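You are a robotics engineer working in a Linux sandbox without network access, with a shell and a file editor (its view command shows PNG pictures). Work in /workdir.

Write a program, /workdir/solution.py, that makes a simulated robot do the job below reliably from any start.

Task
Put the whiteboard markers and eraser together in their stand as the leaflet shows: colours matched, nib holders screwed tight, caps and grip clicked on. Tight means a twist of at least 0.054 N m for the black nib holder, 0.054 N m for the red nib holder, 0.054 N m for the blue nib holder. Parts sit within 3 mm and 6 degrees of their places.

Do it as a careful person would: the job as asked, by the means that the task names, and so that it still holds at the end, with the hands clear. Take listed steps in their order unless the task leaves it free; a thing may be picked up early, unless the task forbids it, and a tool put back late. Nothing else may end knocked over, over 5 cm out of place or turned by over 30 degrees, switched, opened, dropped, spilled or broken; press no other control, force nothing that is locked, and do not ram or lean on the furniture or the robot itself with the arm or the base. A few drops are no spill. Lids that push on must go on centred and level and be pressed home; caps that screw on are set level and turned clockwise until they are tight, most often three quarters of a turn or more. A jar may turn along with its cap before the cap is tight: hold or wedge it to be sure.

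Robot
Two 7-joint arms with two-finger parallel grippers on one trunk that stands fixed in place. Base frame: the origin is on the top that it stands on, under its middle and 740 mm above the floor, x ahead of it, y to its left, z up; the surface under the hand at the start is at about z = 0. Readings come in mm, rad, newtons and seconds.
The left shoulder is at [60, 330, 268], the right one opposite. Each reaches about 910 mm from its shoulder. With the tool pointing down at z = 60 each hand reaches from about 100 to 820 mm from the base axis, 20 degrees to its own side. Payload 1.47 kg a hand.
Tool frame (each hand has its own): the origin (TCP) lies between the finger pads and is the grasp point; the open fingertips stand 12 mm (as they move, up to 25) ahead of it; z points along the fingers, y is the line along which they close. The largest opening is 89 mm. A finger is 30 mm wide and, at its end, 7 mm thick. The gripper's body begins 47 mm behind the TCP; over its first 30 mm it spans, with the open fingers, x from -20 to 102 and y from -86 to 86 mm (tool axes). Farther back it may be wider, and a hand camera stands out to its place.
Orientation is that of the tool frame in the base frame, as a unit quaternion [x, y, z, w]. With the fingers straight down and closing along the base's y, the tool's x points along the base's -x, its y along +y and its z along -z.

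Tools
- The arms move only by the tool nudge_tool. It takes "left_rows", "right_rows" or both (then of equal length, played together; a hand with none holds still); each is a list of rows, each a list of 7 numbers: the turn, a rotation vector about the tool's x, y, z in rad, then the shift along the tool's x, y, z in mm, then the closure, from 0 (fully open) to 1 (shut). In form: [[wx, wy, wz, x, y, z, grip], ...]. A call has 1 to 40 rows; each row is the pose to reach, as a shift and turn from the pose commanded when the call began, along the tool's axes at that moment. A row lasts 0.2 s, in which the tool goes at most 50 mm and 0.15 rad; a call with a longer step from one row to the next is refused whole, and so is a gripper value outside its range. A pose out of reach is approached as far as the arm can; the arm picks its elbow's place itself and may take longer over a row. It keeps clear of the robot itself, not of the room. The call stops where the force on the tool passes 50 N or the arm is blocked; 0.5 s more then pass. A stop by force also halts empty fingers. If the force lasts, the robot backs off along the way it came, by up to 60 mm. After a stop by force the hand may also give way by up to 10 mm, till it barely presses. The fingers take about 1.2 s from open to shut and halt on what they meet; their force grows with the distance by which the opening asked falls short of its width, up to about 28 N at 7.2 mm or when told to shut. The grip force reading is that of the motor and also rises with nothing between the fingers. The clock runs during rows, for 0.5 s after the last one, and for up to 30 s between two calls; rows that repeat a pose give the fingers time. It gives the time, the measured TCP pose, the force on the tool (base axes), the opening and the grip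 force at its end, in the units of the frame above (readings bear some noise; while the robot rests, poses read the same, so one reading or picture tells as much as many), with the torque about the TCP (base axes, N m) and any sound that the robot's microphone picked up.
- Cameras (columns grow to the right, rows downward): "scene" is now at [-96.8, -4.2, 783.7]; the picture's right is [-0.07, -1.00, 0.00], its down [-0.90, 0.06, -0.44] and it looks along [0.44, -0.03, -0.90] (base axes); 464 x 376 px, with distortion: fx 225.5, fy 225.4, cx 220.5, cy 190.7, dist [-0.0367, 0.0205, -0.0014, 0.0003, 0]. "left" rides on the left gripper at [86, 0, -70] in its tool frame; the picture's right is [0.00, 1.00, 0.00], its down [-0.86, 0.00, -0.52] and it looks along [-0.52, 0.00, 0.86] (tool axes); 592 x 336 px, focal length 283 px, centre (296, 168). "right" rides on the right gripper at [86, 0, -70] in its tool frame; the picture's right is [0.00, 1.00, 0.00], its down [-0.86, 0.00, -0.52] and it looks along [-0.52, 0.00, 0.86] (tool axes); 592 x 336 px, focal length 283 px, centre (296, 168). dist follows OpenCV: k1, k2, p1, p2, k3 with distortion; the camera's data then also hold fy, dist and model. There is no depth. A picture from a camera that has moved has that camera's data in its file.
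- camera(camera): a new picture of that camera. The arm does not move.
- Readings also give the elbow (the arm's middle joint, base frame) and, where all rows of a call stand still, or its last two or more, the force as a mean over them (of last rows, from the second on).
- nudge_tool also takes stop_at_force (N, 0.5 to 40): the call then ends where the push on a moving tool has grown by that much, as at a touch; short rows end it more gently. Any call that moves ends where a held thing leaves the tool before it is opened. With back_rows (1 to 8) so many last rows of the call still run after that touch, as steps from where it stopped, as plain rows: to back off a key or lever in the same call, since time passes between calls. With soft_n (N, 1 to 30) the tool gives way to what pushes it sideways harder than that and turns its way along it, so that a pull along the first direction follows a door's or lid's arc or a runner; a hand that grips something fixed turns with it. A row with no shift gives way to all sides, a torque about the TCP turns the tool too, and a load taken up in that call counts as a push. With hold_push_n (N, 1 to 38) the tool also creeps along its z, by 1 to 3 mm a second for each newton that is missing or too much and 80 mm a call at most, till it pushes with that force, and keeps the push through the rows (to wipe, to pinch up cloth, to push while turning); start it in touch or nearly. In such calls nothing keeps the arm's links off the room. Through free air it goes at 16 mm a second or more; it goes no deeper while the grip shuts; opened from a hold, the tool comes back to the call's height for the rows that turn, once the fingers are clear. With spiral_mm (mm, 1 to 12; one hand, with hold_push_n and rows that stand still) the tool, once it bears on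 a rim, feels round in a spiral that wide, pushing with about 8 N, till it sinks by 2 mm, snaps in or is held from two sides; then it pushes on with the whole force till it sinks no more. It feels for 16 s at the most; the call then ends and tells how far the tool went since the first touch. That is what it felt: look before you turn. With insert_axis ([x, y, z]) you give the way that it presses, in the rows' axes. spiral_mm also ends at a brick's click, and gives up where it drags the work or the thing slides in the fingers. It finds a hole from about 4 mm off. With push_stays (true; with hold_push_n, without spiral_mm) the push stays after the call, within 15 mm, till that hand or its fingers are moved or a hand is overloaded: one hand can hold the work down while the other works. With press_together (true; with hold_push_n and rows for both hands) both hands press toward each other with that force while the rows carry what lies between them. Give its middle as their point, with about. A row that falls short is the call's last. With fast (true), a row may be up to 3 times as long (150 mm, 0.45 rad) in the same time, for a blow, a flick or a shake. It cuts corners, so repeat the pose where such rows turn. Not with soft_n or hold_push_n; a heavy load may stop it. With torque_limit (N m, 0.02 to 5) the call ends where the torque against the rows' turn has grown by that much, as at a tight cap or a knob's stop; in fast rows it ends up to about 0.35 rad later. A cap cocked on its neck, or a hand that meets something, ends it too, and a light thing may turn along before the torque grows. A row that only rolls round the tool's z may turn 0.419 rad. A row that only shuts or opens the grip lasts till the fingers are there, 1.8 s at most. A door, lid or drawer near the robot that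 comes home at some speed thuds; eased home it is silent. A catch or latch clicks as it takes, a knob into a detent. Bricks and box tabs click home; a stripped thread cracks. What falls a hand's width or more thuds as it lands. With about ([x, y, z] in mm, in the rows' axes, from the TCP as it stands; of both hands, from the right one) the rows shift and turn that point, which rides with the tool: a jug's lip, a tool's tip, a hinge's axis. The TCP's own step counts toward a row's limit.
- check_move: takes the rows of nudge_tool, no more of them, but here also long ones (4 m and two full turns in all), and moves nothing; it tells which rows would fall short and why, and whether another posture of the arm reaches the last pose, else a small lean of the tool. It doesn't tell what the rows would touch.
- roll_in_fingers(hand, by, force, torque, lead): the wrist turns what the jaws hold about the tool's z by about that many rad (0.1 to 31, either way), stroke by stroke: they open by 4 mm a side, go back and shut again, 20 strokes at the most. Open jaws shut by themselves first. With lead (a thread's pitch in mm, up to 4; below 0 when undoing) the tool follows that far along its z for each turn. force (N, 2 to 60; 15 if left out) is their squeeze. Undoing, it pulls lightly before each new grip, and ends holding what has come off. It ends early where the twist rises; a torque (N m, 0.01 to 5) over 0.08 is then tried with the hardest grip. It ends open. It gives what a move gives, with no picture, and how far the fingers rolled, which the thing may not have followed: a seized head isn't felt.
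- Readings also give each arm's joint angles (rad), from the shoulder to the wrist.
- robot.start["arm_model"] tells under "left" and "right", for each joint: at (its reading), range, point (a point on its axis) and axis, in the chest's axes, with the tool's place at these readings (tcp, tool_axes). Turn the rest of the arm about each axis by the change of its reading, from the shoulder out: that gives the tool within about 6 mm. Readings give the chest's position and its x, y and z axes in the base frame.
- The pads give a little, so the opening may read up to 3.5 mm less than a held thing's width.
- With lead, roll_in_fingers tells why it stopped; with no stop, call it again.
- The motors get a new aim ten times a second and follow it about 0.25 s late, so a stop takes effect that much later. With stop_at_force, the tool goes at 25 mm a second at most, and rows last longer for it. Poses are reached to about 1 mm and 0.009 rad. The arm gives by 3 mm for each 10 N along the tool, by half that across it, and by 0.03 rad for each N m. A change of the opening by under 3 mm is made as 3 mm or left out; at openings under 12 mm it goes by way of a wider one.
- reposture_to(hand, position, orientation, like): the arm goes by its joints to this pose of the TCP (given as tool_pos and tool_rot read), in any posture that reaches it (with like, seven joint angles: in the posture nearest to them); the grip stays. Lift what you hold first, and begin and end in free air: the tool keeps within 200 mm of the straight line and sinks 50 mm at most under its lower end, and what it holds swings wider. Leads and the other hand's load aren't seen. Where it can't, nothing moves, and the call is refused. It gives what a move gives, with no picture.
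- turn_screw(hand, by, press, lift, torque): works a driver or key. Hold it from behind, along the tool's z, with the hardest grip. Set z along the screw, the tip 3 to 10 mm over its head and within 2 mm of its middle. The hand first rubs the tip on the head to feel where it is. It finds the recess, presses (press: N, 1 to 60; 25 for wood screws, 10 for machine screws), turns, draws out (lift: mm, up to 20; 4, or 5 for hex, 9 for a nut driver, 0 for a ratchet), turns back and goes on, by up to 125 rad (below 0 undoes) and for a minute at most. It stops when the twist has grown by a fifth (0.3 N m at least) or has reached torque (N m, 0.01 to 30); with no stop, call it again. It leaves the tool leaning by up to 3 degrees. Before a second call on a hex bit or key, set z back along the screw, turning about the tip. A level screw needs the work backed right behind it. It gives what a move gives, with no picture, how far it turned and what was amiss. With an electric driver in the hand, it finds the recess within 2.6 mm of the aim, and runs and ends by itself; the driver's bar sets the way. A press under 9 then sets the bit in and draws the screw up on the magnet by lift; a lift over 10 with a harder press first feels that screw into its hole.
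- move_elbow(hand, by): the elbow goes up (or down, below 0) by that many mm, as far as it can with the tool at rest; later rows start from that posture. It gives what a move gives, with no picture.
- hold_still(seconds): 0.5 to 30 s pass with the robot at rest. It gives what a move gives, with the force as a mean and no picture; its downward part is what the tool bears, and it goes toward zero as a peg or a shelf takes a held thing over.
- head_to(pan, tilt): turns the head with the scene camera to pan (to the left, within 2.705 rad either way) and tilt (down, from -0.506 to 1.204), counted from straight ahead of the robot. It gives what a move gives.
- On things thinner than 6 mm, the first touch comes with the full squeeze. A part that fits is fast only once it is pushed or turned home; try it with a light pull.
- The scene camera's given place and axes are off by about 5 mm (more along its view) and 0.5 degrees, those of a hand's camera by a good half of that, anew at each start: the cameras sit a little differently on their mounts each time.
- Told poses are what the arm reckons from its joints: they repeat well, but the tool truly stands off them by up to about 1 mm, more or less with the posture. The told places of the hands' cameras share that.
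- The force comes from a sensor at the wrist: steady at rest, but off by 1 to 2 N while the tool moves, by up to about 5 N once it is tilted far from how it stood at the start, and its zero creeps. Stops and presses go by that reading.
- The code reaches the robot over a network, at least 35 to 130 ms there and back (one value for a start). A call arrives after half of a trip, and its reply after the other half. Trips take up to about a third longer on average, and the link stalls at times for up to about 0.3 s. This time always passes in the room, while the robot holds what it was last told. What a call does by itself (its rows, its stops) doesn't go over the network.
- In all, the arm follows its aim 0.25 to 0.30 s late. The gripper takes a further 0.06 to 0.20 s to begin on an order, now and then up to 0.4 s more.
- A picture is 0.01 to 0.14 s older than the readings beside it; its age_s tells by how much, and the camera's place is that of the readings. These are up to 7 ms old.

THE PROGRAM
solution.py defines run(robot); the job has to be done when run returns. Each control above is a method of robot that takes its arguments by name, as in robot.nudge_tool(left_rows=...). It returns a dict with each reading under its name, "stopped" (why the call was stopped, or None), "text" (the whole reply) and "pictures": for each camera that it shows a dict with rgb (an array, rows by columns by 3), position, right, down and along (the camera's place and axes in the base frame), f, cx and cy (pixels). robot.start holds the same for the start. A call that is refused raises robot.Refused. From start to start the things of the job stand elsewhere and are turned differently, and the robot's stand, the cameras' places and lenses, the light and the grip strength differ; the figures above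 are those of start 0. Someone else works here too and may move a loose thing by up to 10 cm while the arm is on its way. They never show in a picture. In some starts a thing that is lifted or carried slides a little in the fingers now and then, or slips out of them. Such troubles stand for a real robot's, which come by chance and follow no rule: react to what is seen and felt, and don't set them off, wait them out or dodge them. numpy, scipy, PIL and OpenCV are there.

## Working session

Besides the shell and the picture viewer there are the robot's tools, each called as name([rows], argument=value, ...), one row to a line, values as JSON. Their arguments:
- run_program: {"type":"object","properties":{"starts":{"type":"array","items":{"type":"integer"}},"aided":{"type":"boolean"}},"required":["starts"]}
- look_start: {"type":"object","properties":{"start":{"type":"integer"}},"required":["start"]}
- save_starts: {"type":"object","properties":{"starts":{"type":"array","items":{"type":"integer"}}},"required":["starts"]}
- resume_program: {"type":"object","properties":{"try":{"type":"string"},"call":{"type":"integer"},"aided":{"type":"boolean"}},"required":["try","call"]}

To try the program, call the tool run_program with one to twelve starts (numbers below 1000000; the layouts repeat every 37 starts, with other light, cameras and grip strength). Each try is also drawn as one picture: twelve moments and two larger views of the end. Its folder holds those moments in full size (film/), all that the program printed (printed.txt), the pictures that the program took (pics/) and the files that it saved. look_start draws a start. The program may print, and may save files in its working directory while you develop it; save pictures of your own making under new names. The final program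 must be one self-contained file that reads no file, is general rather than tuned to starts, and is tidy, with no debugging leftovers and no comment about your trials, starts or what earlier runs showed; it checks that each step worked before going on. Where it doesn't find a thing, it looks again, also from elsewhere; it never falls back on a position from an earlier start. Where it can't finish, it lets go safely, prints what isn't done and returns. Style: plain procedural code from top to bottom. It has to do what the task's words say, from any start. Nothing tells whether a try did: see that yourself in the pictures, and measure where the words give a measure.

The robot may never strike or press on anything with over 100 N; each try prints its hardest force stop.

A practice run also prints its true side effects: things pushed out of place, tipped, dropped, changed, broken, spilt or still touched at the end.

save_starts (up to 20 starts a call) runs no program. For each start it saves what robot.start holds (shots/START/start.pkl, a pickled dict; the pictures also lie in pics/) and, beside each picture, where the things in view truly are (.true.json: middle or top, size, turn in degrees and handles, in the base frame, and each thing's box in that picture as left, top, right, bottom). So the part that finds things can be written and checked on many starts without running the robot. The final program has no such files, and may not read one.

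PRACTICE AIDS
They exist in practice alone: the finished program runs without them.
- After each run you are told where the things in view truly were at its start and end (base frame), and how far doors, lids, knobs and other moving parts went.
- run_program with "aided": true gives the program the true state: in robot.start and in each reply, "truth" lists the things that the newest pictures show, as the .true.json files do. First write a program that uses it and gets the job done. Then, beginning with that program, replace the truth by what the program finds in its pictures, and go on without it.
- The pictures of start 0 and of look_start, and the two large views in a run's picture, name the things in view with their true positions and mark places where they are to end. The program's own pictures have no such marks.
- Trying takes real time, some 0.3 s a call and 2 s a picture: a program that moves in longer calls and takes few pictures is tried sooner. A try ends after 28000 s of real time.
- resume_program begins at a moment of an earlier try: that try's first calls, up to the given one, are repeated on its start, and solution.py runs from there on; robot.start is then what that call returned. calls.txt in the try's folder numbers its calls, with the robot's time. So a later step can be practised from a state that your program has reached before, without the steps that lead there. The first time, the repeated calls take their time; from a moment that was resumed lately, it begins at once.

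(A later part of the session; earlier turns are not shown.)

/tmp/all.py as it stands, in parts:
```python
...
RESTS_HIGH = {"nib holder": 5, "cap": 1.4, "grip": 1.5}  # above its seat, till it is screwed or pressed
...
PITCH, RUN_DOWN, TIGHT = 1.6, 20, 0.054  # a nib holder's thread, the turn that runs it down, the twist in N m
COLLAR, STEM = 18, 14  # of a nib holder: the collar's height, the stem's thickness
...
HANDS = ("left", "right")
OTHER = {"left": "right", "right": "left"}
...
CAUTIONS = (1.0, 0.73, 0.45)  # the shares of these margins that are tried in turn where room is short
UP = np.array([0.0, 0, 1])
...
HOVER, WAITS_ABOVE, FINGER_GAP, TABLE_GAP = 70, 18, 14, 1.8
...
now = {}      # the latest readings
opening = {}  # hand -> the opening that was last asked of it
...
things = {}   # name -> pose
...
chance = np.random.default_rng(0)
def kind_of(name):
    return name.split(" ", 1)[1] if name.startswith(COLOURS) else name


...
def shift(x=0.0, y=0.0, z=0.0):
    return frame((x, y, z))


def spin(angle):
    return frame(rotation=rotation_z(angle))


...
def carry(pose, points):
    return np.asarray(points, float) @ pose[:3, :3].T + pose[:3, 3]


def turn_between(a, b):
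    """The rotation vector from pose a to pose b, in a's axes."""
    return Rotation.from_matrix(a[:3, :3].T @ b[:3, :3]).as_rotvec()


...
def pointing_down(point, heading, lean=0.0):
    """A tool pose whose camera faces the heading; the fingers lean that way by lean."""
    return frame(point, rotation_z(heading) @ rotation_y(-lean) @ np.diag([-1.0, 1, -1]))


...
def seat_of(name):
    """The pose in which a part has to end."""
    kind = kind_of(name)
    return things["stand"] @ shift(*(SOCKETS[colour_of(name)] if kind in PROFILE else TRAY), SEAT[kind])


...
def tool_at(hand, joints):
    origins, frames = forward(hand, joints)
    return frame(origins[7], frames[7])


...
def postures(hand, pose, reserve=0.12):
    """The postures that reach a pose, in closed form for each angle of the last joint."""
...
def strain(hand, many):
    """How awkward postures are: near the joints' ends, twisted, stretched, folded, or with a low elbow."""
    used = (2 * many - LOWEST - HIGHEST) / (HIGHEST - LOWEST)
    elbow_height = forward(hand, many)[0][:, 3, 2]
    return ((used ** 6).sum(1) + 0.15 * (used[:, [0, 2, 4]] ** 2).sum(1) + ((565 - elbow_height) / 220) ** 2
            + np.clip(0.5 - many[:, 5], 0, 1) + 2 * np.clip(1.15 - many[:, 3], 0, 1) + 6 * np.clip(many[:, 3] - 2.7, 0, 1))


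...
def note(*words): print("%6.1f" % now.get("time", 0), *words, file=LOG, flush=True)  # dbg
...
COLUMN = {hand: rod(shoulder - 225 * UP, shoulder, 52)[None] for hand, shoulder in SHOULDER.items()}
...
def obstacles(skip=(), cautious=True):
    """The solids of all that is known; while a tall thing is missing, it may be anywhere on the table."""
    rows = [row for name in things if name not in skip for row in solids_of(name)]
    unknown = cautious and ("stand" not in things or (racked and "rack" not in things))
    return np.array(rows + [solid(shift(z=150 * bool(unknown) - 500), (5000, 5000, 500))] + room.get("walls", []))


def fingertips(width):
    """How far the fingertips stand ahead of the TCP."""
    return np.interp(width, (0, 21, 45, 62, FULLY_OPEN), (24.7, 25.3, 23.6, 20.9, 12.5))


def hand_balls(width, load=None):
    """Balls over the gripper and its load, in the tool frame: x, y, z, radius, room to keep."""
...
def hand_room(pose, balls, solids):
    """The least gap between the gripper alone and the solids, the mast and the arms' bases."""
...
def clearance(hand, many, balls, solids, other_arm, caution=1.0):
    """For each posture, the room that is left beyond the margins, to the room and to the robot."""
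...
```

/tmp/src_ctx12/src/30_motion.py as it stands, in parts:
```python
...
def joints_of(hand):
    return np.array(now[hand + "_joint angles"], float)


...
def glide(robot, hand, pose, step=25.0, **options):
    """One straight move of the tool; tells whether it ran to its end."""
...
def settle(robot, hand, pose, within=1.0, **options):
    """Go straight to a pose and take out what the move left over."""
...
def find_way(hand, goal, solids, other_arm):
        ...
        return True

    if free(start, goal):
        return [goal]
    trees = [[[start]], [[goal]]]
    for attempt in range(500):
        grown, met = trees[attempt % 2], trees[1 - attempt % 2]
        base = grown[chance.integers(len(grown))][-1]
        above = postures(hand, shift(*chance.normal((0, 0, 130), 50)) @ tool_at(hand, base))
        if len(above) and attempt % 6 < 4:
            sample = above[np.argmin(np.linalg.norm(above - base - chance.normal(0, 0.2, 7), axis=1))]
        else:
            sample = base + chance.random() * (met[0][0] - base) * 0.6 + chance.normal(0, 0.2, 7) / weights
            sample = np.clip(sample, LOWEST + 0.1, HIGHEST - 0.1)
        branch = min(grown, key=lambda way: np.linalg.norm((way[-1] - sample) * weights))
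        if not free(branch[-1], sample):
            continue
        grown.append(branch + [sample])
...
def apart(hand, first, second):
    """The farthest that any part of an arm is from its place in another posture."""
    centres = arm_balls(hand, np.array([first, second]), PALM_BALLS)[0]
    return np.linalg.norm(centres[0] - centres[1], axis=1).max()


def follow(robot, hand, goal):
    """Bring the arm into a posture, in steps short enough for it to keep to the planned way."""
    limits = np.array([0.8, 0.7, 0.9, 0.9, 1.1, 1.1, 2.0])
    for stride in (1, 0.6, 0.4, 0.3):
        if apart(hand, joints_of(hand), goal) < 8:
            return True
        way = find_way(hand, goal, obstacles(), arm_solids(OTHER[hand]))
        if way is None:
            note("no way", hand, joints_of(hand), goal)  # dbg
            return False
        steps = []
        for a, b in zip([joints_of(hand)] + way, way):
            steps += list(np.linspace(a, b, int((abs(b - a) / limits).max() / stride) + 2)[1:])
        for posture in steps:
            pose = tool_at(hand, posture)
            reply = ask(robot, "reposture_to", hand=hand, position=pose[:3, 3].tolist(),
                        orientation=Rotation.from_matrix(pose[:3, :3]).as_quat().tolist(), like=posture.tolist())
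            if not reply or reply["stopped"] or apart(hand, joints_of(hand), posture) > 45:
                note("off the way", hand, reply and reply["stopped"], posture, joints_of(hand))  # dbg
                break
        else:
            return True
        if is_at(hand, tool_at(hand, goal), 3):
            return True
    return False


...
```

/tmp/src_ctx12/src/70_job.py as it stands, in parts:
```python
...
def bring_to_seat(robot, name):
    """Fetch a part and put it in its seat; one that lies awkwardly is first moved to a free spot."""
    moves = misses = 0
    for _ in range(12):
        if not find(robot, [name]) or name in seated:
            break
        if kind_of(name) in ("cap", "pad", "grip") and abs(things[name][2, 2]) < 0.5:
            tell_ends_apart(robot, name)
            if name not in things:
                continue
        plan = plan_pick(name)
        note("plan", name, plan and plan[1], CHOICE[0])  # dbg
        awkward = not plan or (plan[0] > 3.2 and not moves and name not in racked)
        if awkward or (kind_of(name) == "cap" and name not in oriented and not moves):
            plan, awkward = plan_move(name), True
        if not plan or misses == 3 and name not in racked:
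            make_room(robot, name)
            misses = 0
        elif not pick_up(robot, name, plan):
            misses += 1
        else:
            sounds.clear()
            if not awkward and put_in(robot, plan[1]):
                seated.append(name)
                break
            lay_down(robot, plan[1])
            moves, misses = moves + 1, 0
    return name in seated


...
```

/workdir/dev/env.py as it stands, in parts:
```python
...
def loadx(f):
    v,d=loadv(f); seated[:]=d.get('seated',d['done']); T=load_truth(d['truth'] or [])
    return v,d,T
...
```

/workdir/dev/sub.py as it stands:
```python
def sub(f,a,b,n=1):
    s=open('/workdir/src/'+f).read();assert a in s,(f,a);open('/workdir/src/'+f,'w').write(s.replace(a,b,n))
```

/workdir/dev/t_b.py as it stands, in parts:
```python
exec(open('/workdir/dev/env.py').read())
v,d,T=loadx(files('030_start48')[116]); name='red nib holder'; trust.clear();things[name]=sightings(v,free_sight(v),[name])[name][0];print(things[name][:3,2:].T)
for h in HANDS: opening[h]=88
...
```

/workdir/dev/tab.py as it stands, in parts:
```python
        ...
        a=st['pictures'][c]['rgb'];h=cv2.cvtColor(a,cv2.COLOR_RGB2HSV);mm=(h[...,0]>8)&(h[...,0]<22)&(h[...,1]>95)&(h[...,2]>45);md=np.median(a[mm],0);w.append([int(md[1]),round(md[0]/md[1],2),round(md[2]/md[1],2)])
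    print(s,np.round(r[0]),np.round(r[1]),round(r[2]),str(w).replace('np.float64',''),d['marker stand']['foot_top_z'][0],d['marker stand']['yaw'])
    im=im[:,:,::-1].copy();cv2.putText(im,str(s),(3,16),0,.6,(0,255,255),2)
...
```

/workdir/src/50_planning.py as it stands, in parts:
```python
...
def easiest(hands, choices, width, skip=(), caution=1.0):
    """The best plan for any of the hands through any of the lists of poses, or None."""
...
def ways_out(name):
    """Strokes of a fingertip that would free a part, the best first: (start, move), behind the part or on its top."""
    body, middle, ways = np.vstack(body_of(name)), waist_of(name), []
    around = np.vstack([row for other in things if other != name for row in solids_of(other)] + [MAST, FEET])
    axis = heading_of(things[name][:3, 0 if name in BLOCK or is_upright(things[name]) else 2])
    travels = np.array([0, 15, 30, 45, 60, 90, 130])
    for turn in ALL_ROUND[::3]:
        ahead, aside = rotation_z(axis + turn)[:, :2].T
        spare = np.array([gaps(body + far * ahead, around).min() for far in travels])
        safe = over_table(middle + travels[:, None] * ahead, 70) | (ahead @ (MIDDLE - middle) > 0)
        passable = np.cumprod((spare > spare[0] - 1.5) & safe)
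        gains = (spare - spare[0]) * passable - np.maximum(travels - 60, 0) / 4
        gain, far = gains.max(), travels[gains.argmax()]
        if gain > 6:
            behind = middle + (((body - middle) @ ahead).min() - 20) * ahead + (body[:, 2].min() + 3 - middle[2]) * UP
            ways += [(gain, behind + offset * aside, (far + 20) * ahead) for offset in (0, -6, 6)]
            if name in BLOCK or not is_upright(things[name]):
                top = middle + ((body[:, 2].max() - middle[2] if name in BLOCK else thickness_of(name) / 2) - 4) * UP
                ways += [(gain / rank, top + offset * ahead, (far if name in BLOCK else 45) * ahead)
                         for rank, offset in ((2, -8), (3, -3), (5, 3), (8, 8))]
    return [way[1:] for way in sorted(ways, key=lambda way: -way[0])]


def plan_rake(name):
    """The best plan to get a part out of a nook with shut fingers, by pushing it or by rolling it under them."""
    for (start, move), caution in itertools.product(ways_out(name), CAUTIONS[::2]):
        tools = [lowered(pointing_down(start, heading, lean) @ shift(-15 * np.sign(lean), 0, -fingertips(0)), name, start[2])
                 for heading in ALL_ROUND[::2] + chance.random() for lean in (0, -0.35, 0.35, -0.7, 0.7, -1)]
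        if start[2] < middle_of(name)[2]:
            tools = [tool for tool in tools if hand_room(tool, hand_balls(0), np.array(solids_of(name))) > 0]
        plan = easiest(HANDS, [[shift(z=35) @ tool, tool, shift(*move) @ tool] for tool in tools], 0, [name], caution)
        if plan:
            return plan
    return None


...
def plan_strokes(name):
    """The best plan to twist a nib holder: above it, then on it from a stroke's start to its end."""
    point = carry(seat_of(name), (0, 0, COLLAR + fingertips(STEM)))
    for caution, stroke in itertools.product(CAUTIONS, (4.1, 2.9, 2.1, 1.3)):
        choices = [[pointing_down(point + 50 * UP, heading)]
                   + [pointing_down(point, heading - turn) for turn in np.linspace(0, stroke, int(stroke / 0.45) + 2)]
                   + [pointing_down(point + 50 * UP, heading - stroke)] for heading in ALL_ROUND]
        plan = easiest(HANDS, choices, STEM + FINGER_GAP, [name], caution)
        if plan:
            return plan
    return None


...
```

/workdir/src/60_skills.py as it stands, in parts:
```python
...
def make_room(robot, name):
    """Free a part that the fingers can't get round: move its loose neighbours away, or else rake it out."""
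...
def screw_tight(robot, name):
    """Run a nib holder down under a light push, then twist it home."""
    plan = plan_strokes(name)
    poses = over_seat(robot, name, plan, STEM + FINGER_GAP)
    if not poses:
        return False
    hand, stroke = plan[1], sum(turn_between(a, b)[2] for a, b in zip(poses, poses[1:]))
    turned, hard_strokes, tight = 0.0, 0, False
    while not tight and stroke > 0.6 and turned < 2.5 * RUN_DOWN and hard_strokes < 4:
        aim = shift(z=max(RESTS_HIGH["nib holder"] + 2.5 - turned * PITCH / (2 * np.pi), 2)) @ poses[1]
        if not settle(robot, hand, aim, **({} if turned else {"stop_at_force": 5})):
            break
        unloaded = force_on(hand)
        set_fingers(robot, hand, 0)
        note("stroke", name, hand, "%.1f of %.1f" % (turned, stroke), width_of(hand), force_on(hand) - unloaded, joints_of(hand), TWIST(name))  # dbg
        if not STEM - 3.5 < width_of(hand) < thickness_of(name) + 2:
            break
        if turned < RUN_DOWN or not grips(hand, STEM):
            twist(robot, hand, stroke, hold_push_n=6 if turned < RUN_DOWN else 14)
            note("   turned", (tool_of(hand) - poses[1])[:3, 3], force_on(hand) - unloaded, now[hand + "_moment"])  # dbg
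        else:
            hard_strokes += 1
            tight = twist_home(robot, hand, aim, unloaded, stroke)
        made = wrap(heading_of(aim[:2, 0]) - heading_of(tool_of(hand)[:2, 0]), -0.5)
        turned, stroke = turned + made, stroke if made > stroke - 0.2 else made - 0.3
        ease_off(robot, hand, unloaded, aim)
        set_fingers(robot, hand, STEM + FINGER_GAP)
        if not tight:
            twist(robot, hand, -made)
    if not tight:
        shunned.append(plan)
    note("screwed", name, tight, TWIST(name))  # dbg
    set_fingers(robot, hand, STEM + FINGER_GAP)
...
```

```bash
cd /workdir; awk '/===== red nib/{f=1} /===== blue nib/{f=0} /===== black cap/{f=0} f' runs/055_start701/log.txt | grep -v "hold \|follow\|picture\|noted\|refused\|tracked\|find \|bear\|tap \|hard \|turned\|off the way" | sed 's/np.float64//g; s/  */ /g; s/red nib holder//' | cut -c1-150 | head -60
```

```text
 505.5 ===== 
 505.5 plan  None (0.6, (0.43), (1.14))
 521.0 * nudge_tool stopped in row 1 (right hand): the force on the tool passed its limit at 50 N (the readings are from after the stop); the commande
 521.0 gripped  right 17.3 [0.02 1.14 0.92] [-0.9 1. 2. ]
 522.8 LOST  [ 49.8 -176.5 73.8]
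 538.4 plan  None (4.8, (1.43), (1.43))
 549.3 plan  None (4.8, (1.43), (1.43))
 554.2 no way left [ 1.09 0.39 0.72 1.86 -0.29 1. -1.49] [-0.42 -0.88 2.21 1.92 -0.55 0.68 2.02]
 554.2 not arrived left [-0.42 -0.88 2.21 1.92 -0.55 0.68 2.02] [ 1.09 0.39 0.72 1.86 -0.29 1. -1.49]
 554.2 plan  None (4.8, (1.43), (1.43))
 561.0 plan  None (4.8, (1.43), (1.43))
 564.3 plan  None (4.8, (1.43), (1.43))
 574.5 no way right [-1.59 0.1 -0.01 1.56 -0. 1.34 -2.46] [ 0.91 -0.76 1.64 2.73 0.39 1.5 2.44]
 574.5 not arrived right [ 0.91 -0.76 1.64 2.73 0.39 1.5 2.44] [-1.59 0.1 -0.01 1.56 -0. 1.34 -2.46]
 574.5 plan  None (4.8, (1.43), (1.43))
 586.6 not arrived right [-2.27 0.72 -1.5 2.73 0.38 1.49 2.48] [-2.19 0.69 -1.38 2.57 0.34 1.46 2.06]
 586.6 plan  None (4.8, (1.43), (1.43))
 612.7 not arrived left [ 1.48 0.42 -0.06 2.16 1.82 0.76 -2.48] [ 1.58 0.31 -0.17 2.28 1.83 0.78 -2.48]
 612.7 plan  None (4.8, (1.43), (1.43))
 638.3 not arrived right [ 0.9 -1.16 1.68 2.69 0.61 1.69 2.16] [ 0.72 -1.01 1.66 2.43 0.45 1.71 2.26]
 638.3 plan  None (4.8, (1.43), (1.43))
 653.2 no way left [-1.54 0.1 -0.07 1.55 0.01 1.35 -2.48] [-0.26 -0.94 2.02 2.13 -0.58 0.31 1.95]
 653.2 not arrived left [-0.26 -0.94 2.02 2.13 -0.58 0.31 1.95] [-1.54 0.1 -0.07 1.55 0.01 1.35 -2.48]
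 653.2 plan  None (4.8, (1.43), (1.43))
 668.5 not arrived right [-2.01 1.1 -1.47 2.74 0.56 1.61 2.16] [-2.1 1.09 -1.59 2.57 0.42 1.72 2.08]
 668.5 plan  None (4.8, (1.43), (1.43))
 680.1 no way left [-1.54 0.1 -0.07 1.55 0.01 1.35 -2.48] [-0.21 -1.08 1.99 2.06 -0.16 0.42 1.71]
 680.1 not arrived left [-0.21 -1.08 1.99 2.06 -0.16 0.42 1.71] [-1.54 0.1 -0.07 1.55 0.01 1.35 -2.48]
 831.1 ===== 
 831.1 plan  None (0.0, (1.15), (0.64))
 834.7 no way left [ 0.5 0.04 0.63 2.15 -0.03 0.97 0.93] [ 2.82 0.86 -1.04 2.08 -0.72 0.41 2.06]
 834.7 not arrived left [ 2.82 0.86 -1.04 2.08 -0.72 0.41 2.06] [ 0.5 0.04 0.63 2.15 -0.03 0.97 0.93]
 834.7 plan  None (0.0, (1.15), (0.64))
 863.5 not arrived right [ 0.8 -0.65 1.64 2.72 0.34 1.47 2.55] [ 0.88 -0.72 1.49 2.65 0.28 1.51 2.28]
 863.5 plan  None (0.0, (1.15), (0.64))
 878.4 no way left [-1.52 0.1 -0.08 1.55 0.01 1.35 0.92] [-0.15 -1.27 1.92 1.98 0.25 0.55 1.47]
 878.4 not arrived left [-0.15 -1.27 1.92 1.98 0.25 0.55 1.47] [-1.52 0.1 -0.08 1.55 0.01 1.35 0.92]
 878.4 plan  None (0.0, (1.15), (0.64))
 891.2 not arrived right [-2.33 -0.55 -1.59 2.73 -0.53 1.58 -2.79] [-2.2 -0.54 -1.43 2.63 -0.45 1.66 -2.27]
 891.2 plan  None (0.0, (1.15), (0.64))
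 899.3 no way left [-1.52 0.1 -0.08 1.55 0.01 1.35 0.92] [-0.22 -1.1 2. 2. -0.12 0.52 1.71]
 899.3 not arrived left [-0.22 -1.1 2. 2. -0.12 0.52 1.71] [-1.52 0.1 -0.08 1.55 0.01 1.35 0.92]
 899.3 plan  None (0.0, (1.15), (0.64))
 918.6 not arrived left [ 1.04 1.27 1.33 1.83 -2.02 2.01 2.34] [ 1.09 1.17 1.48 1.78 -1.91 2.13 2.26]
 918.6 plan  None (0.0, (1.15), (0.64))
 939.7 not arrived right [-2.37 0.56 -1.51 2.73 0.29 1.45 2.62] [-2.24 0.53 -1.47 2.55 0.12 1.54 2.15]
 939.7 plan  None (0.0, (1.15), (0.64))
 946.2 not arrived right [-2.24 1.11 -1.47 2.7 0.58 1.66 2.2 ] [-2.19 0.98 -1.57 2.58 0.42 1.74 2.13]
 946.2 plan  None (0.0, (1.15), (0.64))
 955.5 no way left [-1.43 0.1 -0.18 1.55 0.02 1.35 2.24] [-0.06 -1.44 1.86 2.06 0.69 0.46 1.08]
 955.5 not arrived left [-0.06 -1.44 1.86 2.06 0.69 0.46 1.08] [-1.43 0.1 -0.18 1.55 0.02 1.35 2.24]
 955.5 plan  None (0.0, (1.15), (0.64))
 955.5 no way left [-1.43 0.1 -0.18 1.55 0.02 1.35 2.24] [ 2.81 1. -1.03 1.9 -0.31 0.68 1.88]
 955.5 not arrived left [ 2.81 1. -1.03 1.9 -0.31 0.68 1.88] [-1.43 0.1 -0.18 1.55 0.02 1.35 2.24]
 955.5 plan  None (0.0, (1.15), (0.64))
 980.9 not arrived right [ 1.03 -1.12 1.67 2.72 0.58 1.64 2.16] [ 0.99 -0.94 1.62 2.63 0.6 1.58 2.21]
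 980.9 plan  None (0.0, (1.15), (0.64))
1012.0 not arrived left [ 0.94 0.5 0.51 2.13 1.6 0.59 -2.48] [ 1.07 0.39 0.36 2.19 1.57 0.64 -2.41]
1227.7 ===== 
1227.7 plan  None (0.0, (0.24), (0.15))
```

```bash
cd /workdir; awk '$1>=886 && $1<=920' runs/055_start482/log.txt | grep -v "hold " | sed 's/np.float64//g; s/  */ /g' | cut -c1-170 | head -30; grep " stroke black\| stroke red" runs/055_start482/log.txt | sed 's/  */ /g' | cut -c1-100 | head -14; for r in runs/0[3-5]*; do s=${r##*start}; [ $((s%37)) = 1 ] && echo $r && grep " stroke [br][le][ad]" $r/log.txt | sed 's/  */ /g' | cut -c1-60 | awk '{print $3,$6,$9}' | uniq -c; done 2>/dev/null
```

```text
 886.8 picture 44 left
 886.8 follow stand [1.08 1.82] 0.3 sup 0.99 agr 0.95 sight 0.67 r 212 steep 0.99
 886.8 noted blue cap ['[-2.2 -0.3 -0.5]'] r 307 
 886.8 shown red nib holder 0.97
 893.5 stroke red nib holder left 0.0 of 2.1 14.4 [ 0. -0.1 0.3] [ 1.43 0.66 -0.08 1.38 0.06 1.11 2.66] [('barrel', 135.0, [8.0, 94.0], 1), ('holder', 3.0, [93.0, 137.0],
 895.5 turned [ 0.35 -0.54 7.1 ] [0.4 1.8 5.3] [0.1, 0.06, 0.01]
 896.3 bear [0. 0. 0.] [ 0.4 -0.7 1.8] [-0.15 0.76 -0.1 ] []
 902.1 stroke red nib holder left 2.1 of 2.1 14.1 [0.4 0. 1.6] [ 1.43 0.65 -0.07 1.38 0.05 1.11 2.66] [('barrel', 130.0, [8.0, 94.0], 1), ('holder', -117.0, [92.0, 136.0]
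 903.9 turned [ 0.55 -0.14 7.7 ] [0.2 0.9 4.3] [0.02, 0.04, 0.01]
 904.8 bear [0. 0. 0.] [0.7 0. 2.1] [0.15 0.36 0.83] []
 905.6 bear [0. 0. 0.] [1.6 0.5 0.8] [ 0.15 -0.34 0.83] []
 910.6 screwed red nib holder False [('barrel', 124.0, [8.0, 94.0], 0), ('holder', 123.0, [92.0, 136.0], 0)]
 911.5 picture 45 left
 911.5 follow stand [0.41 0.21] 0.1 sup 1.00 agr 0.99 sight 0.85 r 195 steep 0.86
 915.8 picture 46 left
 915.8 follow stand [-0.36 0.28] -0.1 sup 1.00 agr 1.00 sight 0.69 r 257 steep 0.86
 917.3 picture 47 left
 917.3 follow stand [-0.19 -0. ] 0.1 sup 1.00 agr 1.00 sight 0.78 r 269 steep 0.88
 917.3 picture 48 left
 917.3 follow stand [ 0.1 -0.07] -0.0 sup 1.00 agr 1.00 sight 0.77 r 269 steep 0.88
 919.5 picture 49 left
 919.5 follow stand [-0.13 -0. ] -0.1 sup 1.00 agr 0.99 sight 0.66 r 253 steep 0.87
 919.5 shown red nib holder 0.95
 919.5 picture 50 left
 919.5 follow stand [-0.12 -0.22] 0.1 sup 1.00 agr 0.99 sight 0.67 r 253 steep 0.87
 919.5 shown red nib holder 0.95
 919.5 picture 51 left
 919.5 follow stand [0.1 0.01] 0.0 sup 1.00 agr 0.99 sight 0.66 r 253 steep 0.87
 919.5 shown red nib holder 0.94
 919.5 picture 52 left
 522.4 stroke black nib holder left 0.0 of 1.3 14.4 [ 0.1 -0.1 -0.1] [ 1.14 1.01 0.55 0.87 -0.47 1.3
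 530.8 stroke black nib holder left 1.3 of 1.3 14.4 [-0.3 -0.1 0.2] [ 1.13 1.03 0.59 0.83 -0.51 1.4 
 538.9 stroke black nib holder left 2.6 of 1.3 14.4 [ 0. 0. -0.2] [ 1.13 1.01 0.57 0.86 -0.48 1.37 2
 547.1 stroke black nib holder left 3.9 of 1.3 14.1 [0.2 0. 0.1] [ 1.13 1.02 0.57 0.86 -0.48 1.37 2.
 554.4 stroke black nib holder left 5.2 of 1.3 14.4 [ 0.1 -0.1 0.2] [ 1.13 1. 0.54 0.89 -0.45 1.35 2
 561.8 stroke black nib holder left 6.5 of 1.3 14.4 [ 0. 0.2 -0.1] [ 1.11 1.01 0.61 0.89 -0.52 1.35 
 570.1 stroke black nib holder left 7.8 of 1.3 14.1 [-0.2 -0.4 -0.2] [ 1.13 1.02 0.58 0.85 -0.49 1.3
 577.3 stroke black nib holder left 9.1 of 1.3 14.4 [ 0.1 0.2 -0.2] [ 1.13 1.02 0.58 0.86 -0.5 1.37 
 584.4 stroke black nib holder left 10.4 of 1.3 14.4 [0.3 0. 0. ] [ 1.11 1.02 0.62 0.88 -0.53 1.37 2
 592.5 stroke black nib holder left 11.7 of 1.3 14.1 [ 0.1 -0.1 0.1] [ 1.12 1.02 0.59 0.86 -0.5 1.37
 599.9 stroke black nib holder left 13.0 of 1.3 14.4 [-0.2 0. 0.2] [ 1.14 1.02 0.56 0.85 -0.47 1.38 
 609.7 stroke black nib holder left 14.3 of 1.3 14.4 [0. 0. 0.1] [ 1.13 1.01 0.56 0.87 -0.48 1.36 2.
 618.7 stroke black nib holder left 15.6 of 1.3 14.4 [-0.1 0. 0.3] [ 1.11 1.04 0.64 0.84 -0.54 1.39 
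 627.1 stroke black nib holder left 16.9 of 1.3 14.4 [ 0.1 0.1 -0.1] [ 1.12 1.02 0.59 0.87 -0.51 1.3
runs/030_start38
     11 red left 2.1
     18 black left 1.3
runs/036_start75
runs/037_start75
runs/039_start112
     11 black right 2.1
     11 red left 2.1
runs/045_start260
     18 black left 1.3
     11 red left 2.1
runs/048_start371
runs/049_start371
runs/051_start445
     11 black left 2.1
     11 red left 2.1
runs/055_start482
     19 black left 1.3
      2 red left 2.1
```

```bash
cd /workdir; cat > /tmp/a.py <<'E'
exec(open('/workdir/dev/env.py').read())
for f in ('v044','v050'):
  v,d,T=loadx('/workdir/runs/055_start482/%s.pkl'%f)
  for h in HANDS: opening[h]=88
  for name in ('black nib holder','red nib holder'):
    point = carry(seat_of(name), (0, 0, COLLAR + fingertips(STEM))); print(f,name,point.round())
    H=np.arange(-180,180,15)
    b=hand_balls(STEM+FINGER_GAP); so=obstacles([name])
    print(' h   ',*['%4d'%h for h in H])
    print(' room',*['%4d'%hand_room(pointing_down(point,np.radians(h)),b,so) for h in H])
    for hand in HANDS:
      for c in (1,.45):
        def sp(h):
            m=postures(hand,pointing_down(point,np.radians(h)))
            m=m[strain(hand,m)<3.5] if len(m) else m
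            return clearance(hand,m,b,so,COLUMN[OTHER[hand]],c).max() if len(m) else -99
        print(' %s%.1f'%(hand[0],c),*['%4d'%sp(h) for h in H])
E
python3 /tmp/a.py
```

```text
v044 black nib holder [ 191. -354.  131.]
 h    -180 -165 -150 -135 -120 -105  -90  -75  -60  -45  -30  -15    0   15   30   45   60   75   90  105  120  135  150  165
 room    4    8   11   11    2   -1    0    6   11  -10  -32  -47  -42  -23    0   11    2   -1    0    6   11   11    6    3
 l1.0   -4    0    6   -2  -12  -16  -15   -8    1  -20  -42  -56  -53  -34  -11   -2  -12  -16  -15   -8    1    3   -2   -5
 l0.5    9   11   11   11    2   -2   -1    5   11   -6  -28  -42  -38  -20    2   11    2   -2   -1    5   11   11   11    8
 r1.0   -4   -5   -8    0   -9   -8   -8  -10    0   -6  -29  -34  -33  -23   -8    0   -9   -8   -8   -6    0    6    0   -5
 r0.5   10    8    5   11    4    5    6    4   11    7  -15  -20  -19   -9    5   11    4    5    6    7   11   11   11    9
v044 red nib holder [ 185. -296.  131.]
 h    -180 -165 -150 -135 -120 -105  -90  -75  -60  -45  -30  -15    0   15   30   45   60   75   90  105  120  135  150  165
 room    1    0    1    6   11    6   -2   -5   -3    5    6  -17  -40  -52  -42  -20    3    6   -2   -5   -3    5   11    7
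 l1.0   -7   -9   -7   -2    2   -9  -18  -21  -18   -9   -6  -30  -51  -61  -51  -30   -6   -9  -18  -21  -18   -9    1   -2
 l0.5    6    4    6   11   11    4   -3   -6   -3    4    7  -16  -37  -47  -37  -16    7    4   -3   -6   -3    4   11   11
 r1.0   -5  -12   -7  -11  -11   -6  -10  -12  -10  -11    0  -16  -30  -38  -35  -22  -11   -6  -10  -12  -10  -11    0    0
 r0.5    8    2    7    3    3    7    3    1    3    2   11   -1  -15  -24  -20   -8    3    7    3    1    3    2   11   11
v050 black nib holder [ 189. -353.  131.]
 h    -180 -165 -150 -135 -120 -105  -90  -75  -60  -45  -30  -15    0   15   30   45   60   75   90  105  120  135  150  165
 room    2    6   11   10    1   -3   -2    4   11  -11  -34  -49  -44  -24    0   10    1   -3   -2    4   11   10    4    1
 l1.0   -6   -2    4   -4  -13  -18  -17  -10    0  -21  -44  -58  -55  -36  -13   -4  -13  -18  -17  -10    0    1   -4   -7
 l0.5    7   11   11    9    0   -4   -3    3   11   -7  -29  -44  -40  -22    1    9    0   -4   -3    3   11   11    9    6
 r1.0   -5   -7  -10   -1  -10  -10  -10  -12   -1   -7  -30  -35  -35  -25  -10   -1  -10  -10  -10   -8   -1    4   -2   -7
 r0.5    8    7    3   11    3    3    4    1   11    6  -16  -21  -21  -11    3   11    3    3    4    6   11   11   11    7
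v050 red nib holder [ 183. -296.  131.]
 h    -180 -165 -150 -135 -120 -105  -90  -75  -60  -45  -30  -15    0   15   30   45   60   75   90  105  120  135  150  165
 room    0   -2    0    4   10    5   -3   -7   -5    2    6  -18  -40  -54  -44  -23    1    5   -3   -7   -5    2   10    5
 l1.0   -9  -11   -9   -4    0  -11  -19  -22  -20  -12   -6  -30  -52  -63  -54  -33   -9  -11  -19  -22  -20  -12    0   -4
 l0.5    4    2    4    9   11    3   -5   -8   -5    2    7  -16  -38  -49  -39  -18    5    3   -5   -8   -5    2   11    9
 r1.0   -8  -14   -9  -10  -13   -8  -12  -14  -12  -13   -2  -15  -30  -39  -37  -24  -13   -8  -12  -14  -12  -12   -2    0
 r0.5    6    0    5    4    1    6    1    0    1    0   11   -1  -16  -25  -23  -10    1    6    1    0    1    1   11   11
```

```bash
cd /workdir; cat > /tmp/e.py <<'E'
exec(open('/workdir/dev/sub.py').read())
sub('30_motion.py','''        above = postures(hand, shift(*chance.normal((0, 0, 130), 50)) @ tool_at(hand, base))
''','''        tool = tool_at(hand, base)
        above = postures(hand, shift(*chance.normal(130 * (UP if attempt % 4 < 2 else -tool[:3, 2]), 50)) @ tool)
''')
sub('30_motion.py','''            if not reply or reply["stopped"] or apart(hand, joints_of(hand), posture) > 45:
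''','''            if not reply and posture is steps[-1] and apart(hand, joints_of(hand), goal) < 120:
                note("last step", hand, apart(hand, joints_of(hand), goal))  # dbg
                return glide(robot, hand, pose, 12, stop_at_force=5)  # a straight move may come closer to the body
            if not reply or reply["stopped"] or apart(hand, joints_of(hand), posture) > 45:
''')
sub('50_planning.py','''    for caution, stroke in itertools.product(CAUTIONS, (4.1, 2.9, 2.1, 1.3)):''','''    for caution, stroke in [*itertools.product(CAUTIONS, (4.1, 2.9, 2.1, 1.3)), (CAUTIONS[-1], 0.9), (CAUTIONS[-1], 0.6)]:''')
sub('60_skills.py','''    hand, stroke = plan[1], sum(turn_between(a, b)[2] for a, b in zip(poses, poses[1:]))
    turned, hard_strokes, tight = 0.0, 0, False
    while not tight and stroke > 0.6 and turned < 2.5 * RUN_DOWN and hard_strokes < 4:
        aim = shift(z=max(RESTS_HIGH["nib holder"] + 2.5 - turned * PITCH / (2 * np.pi), 2)) @ poses[1]
        if not settle(robot, hand, aim, **({} if turned else {"stop_at_force": 5})):
            break
''','''    hand, start, stroke = plan[1], poses[1], sum(turn_between(a, b)[2] for a, b in zip(poses, poses[1:]))
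    turned, hard_turn, tight = 0.0, 0.0, False
    while not tight and stroke > 0.4 and turned < 2.5 * RUN_DOWN and hard_turn < min(4 * stroke + 2, 14):
        aim = shift(z=max(RESTS_HIGH["nib holder"] + 2.5 - turned * PITCH / (2 * np.pi), 2)) @ start
        if not settle(robot, hand, aim, **({} if turned else {"stop_at_force": 5})):
            if now["stopped"]:
                break
            start, stroke = start @ spin(0.15), stroke - 0.15  # the arm falls short of the stroke's start
            continue
''')
sub('60_skills.py','''            hard_strokes += 1
''','''            hard_turn += stroke
''')
sub('60_skills.py','''made - 0.3''','''made - 0.15''')
sub('50_planning.py','''    """Strokes of a fingertip that would free a part, the best first: (start, move), behind the part or on its top."""''','''    """Strokes of a fingertip that would free a part, the best first: (start, move), behind the part or else on its top."""''')
sub('50_planning.py','''ways += [(gain, behind + offset * aside, (far + 20) * ahead) for offset in (0, -6, 6)]''','''ways += [(gain + 100, behind + offset * aside, (far + 20) * ahead) for offset in (0, -6, 6)]''')
sub('50_planning.py','''        plan = easiest(HANDS, [[shift(z=35) @ tool, tool, shift(*move) @ tool] for tool in tools], 0, [name], caution)''','''        choices = [[shift(z=20) @ tool @ shift(z=-35), tool, shift(*move) @ tool] for tool in tools]
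        plan = easiest(HANDS, choices, 0, [name], caution)''')
sub('70_job.py','''    moves = misses = 0
''','''    moves = misses = rakes = 0
''')
sub('70_job.py','''        if not plan or misses == 3 and name not in racked:
            make_room(robot, name)
            misses = 0
''','''        by_the_nib = plan and kind_of(name) == "nib holder" and abs(plan[3][1][:3, 1] @ things[name][:3, 2]) > 0.8
        if not plan or (by_the_nib and rakes < 3) or (misses == 3 and name not in racked):
            make_room(robot, name)
            misses, rakes = 0, rakes + 1
''')
E
python3 /tmp/e.py; grep -n "def screw_tight" -A42 src/60_skills.py | grep -v dbg | cut -d- -f2-; python3 dev/t_rake.py "[('051_start442/v028','red nib holder'),('051_start442/v033','red nib holder')]"
```

```text
389:def screw_tight(robot, name):
    """Run a nib holder down under a light push, then twist it home."""
    plan = plan_strokes(name)
    poses = over_seat(robot, name, plan, STEM + FINGER_GAP)
    if not poses:
        return False
    hand, start, stroke = plan[1], poses[1], sum(turn_between(a, b)[2] for a, b in zip(poses, poses[1:]))
    turned, hard_turn, tight = 0.0, 0.0, False
    while not tight and stroke > 0.4 and turned < 2.5 * RUN_DOWN and hard_turn < min(4 * stroke + 2, 14):
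        aim = shift(z=max(RESTS_HIGH["nib holder"] + 2.5 - turned * PITCH / (2 * np.pi), 2)) @ start
        if not settle(robot, hand, aim, **({} if turned else {"stop_at_force": 5})):
            if now["stopped"]:
                break
            start, stroke = start @ spin(0.15), stroke - 0.15  # the arm falls short of the stroke's start
            continue
        unloaded = force_on(hand)
        set_fingers(robot, hand, 0)
        if not STEM - 3.5 < width_of(hand) < thickness_of(name) + 2:
            break
        if turned < RUN_DOWN or not grips(hand, STEM):
            twist(robot, hand, stroke, hold_push_n=6 if turned < RUN_DOWN else 14)
        else:
            hard_turn += stroke
            tight = twist_home(robot, hand, aim, unloaded, stroke)
        made = wrap(heading_of(aim[:2, 0]) - heading_of(tool_of(hand)[:2, 0]), -0.5)
        turned, stroke = turned + made, stroke if made > stroke - 0.2 else made - 0.15
        ease_off(robot, hand, unloaded, aim)
        set_fingers(robot, hand, STEM + FINGER_GAP)
        if not tight:
            twist(robot, hand, -made)
    if not tight:
        shunned.append(plan)
    set_fingers(robot, hand, STEM + FINGER_GAP)
    glide(robot, hand, shift(z=50) @ tool_of(hand), 12)
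    return tight


def twist_home(robot, hand, aim, unloaded, stroke):
    """One stroke with the barrel wedged in its socket; tells whether the twist rose well past tight.

051_start442/v028 red nib holder [  30. -242.   15.] [ 0.97  0.04 -0.26] 28 (np.float64(1.5), 'left', array([110.,   5.,   0.]), array([   8., -238.,   32.])) move True 1s
051_start442/v033 red nib holder [  32. -265.   15.] [ 0.21  0.94 -0.26] 28 (np.float64(1.1), 'left', array([-24.,  38.,   0.]), array([  38., -239.,   45.])) move False 3s
```

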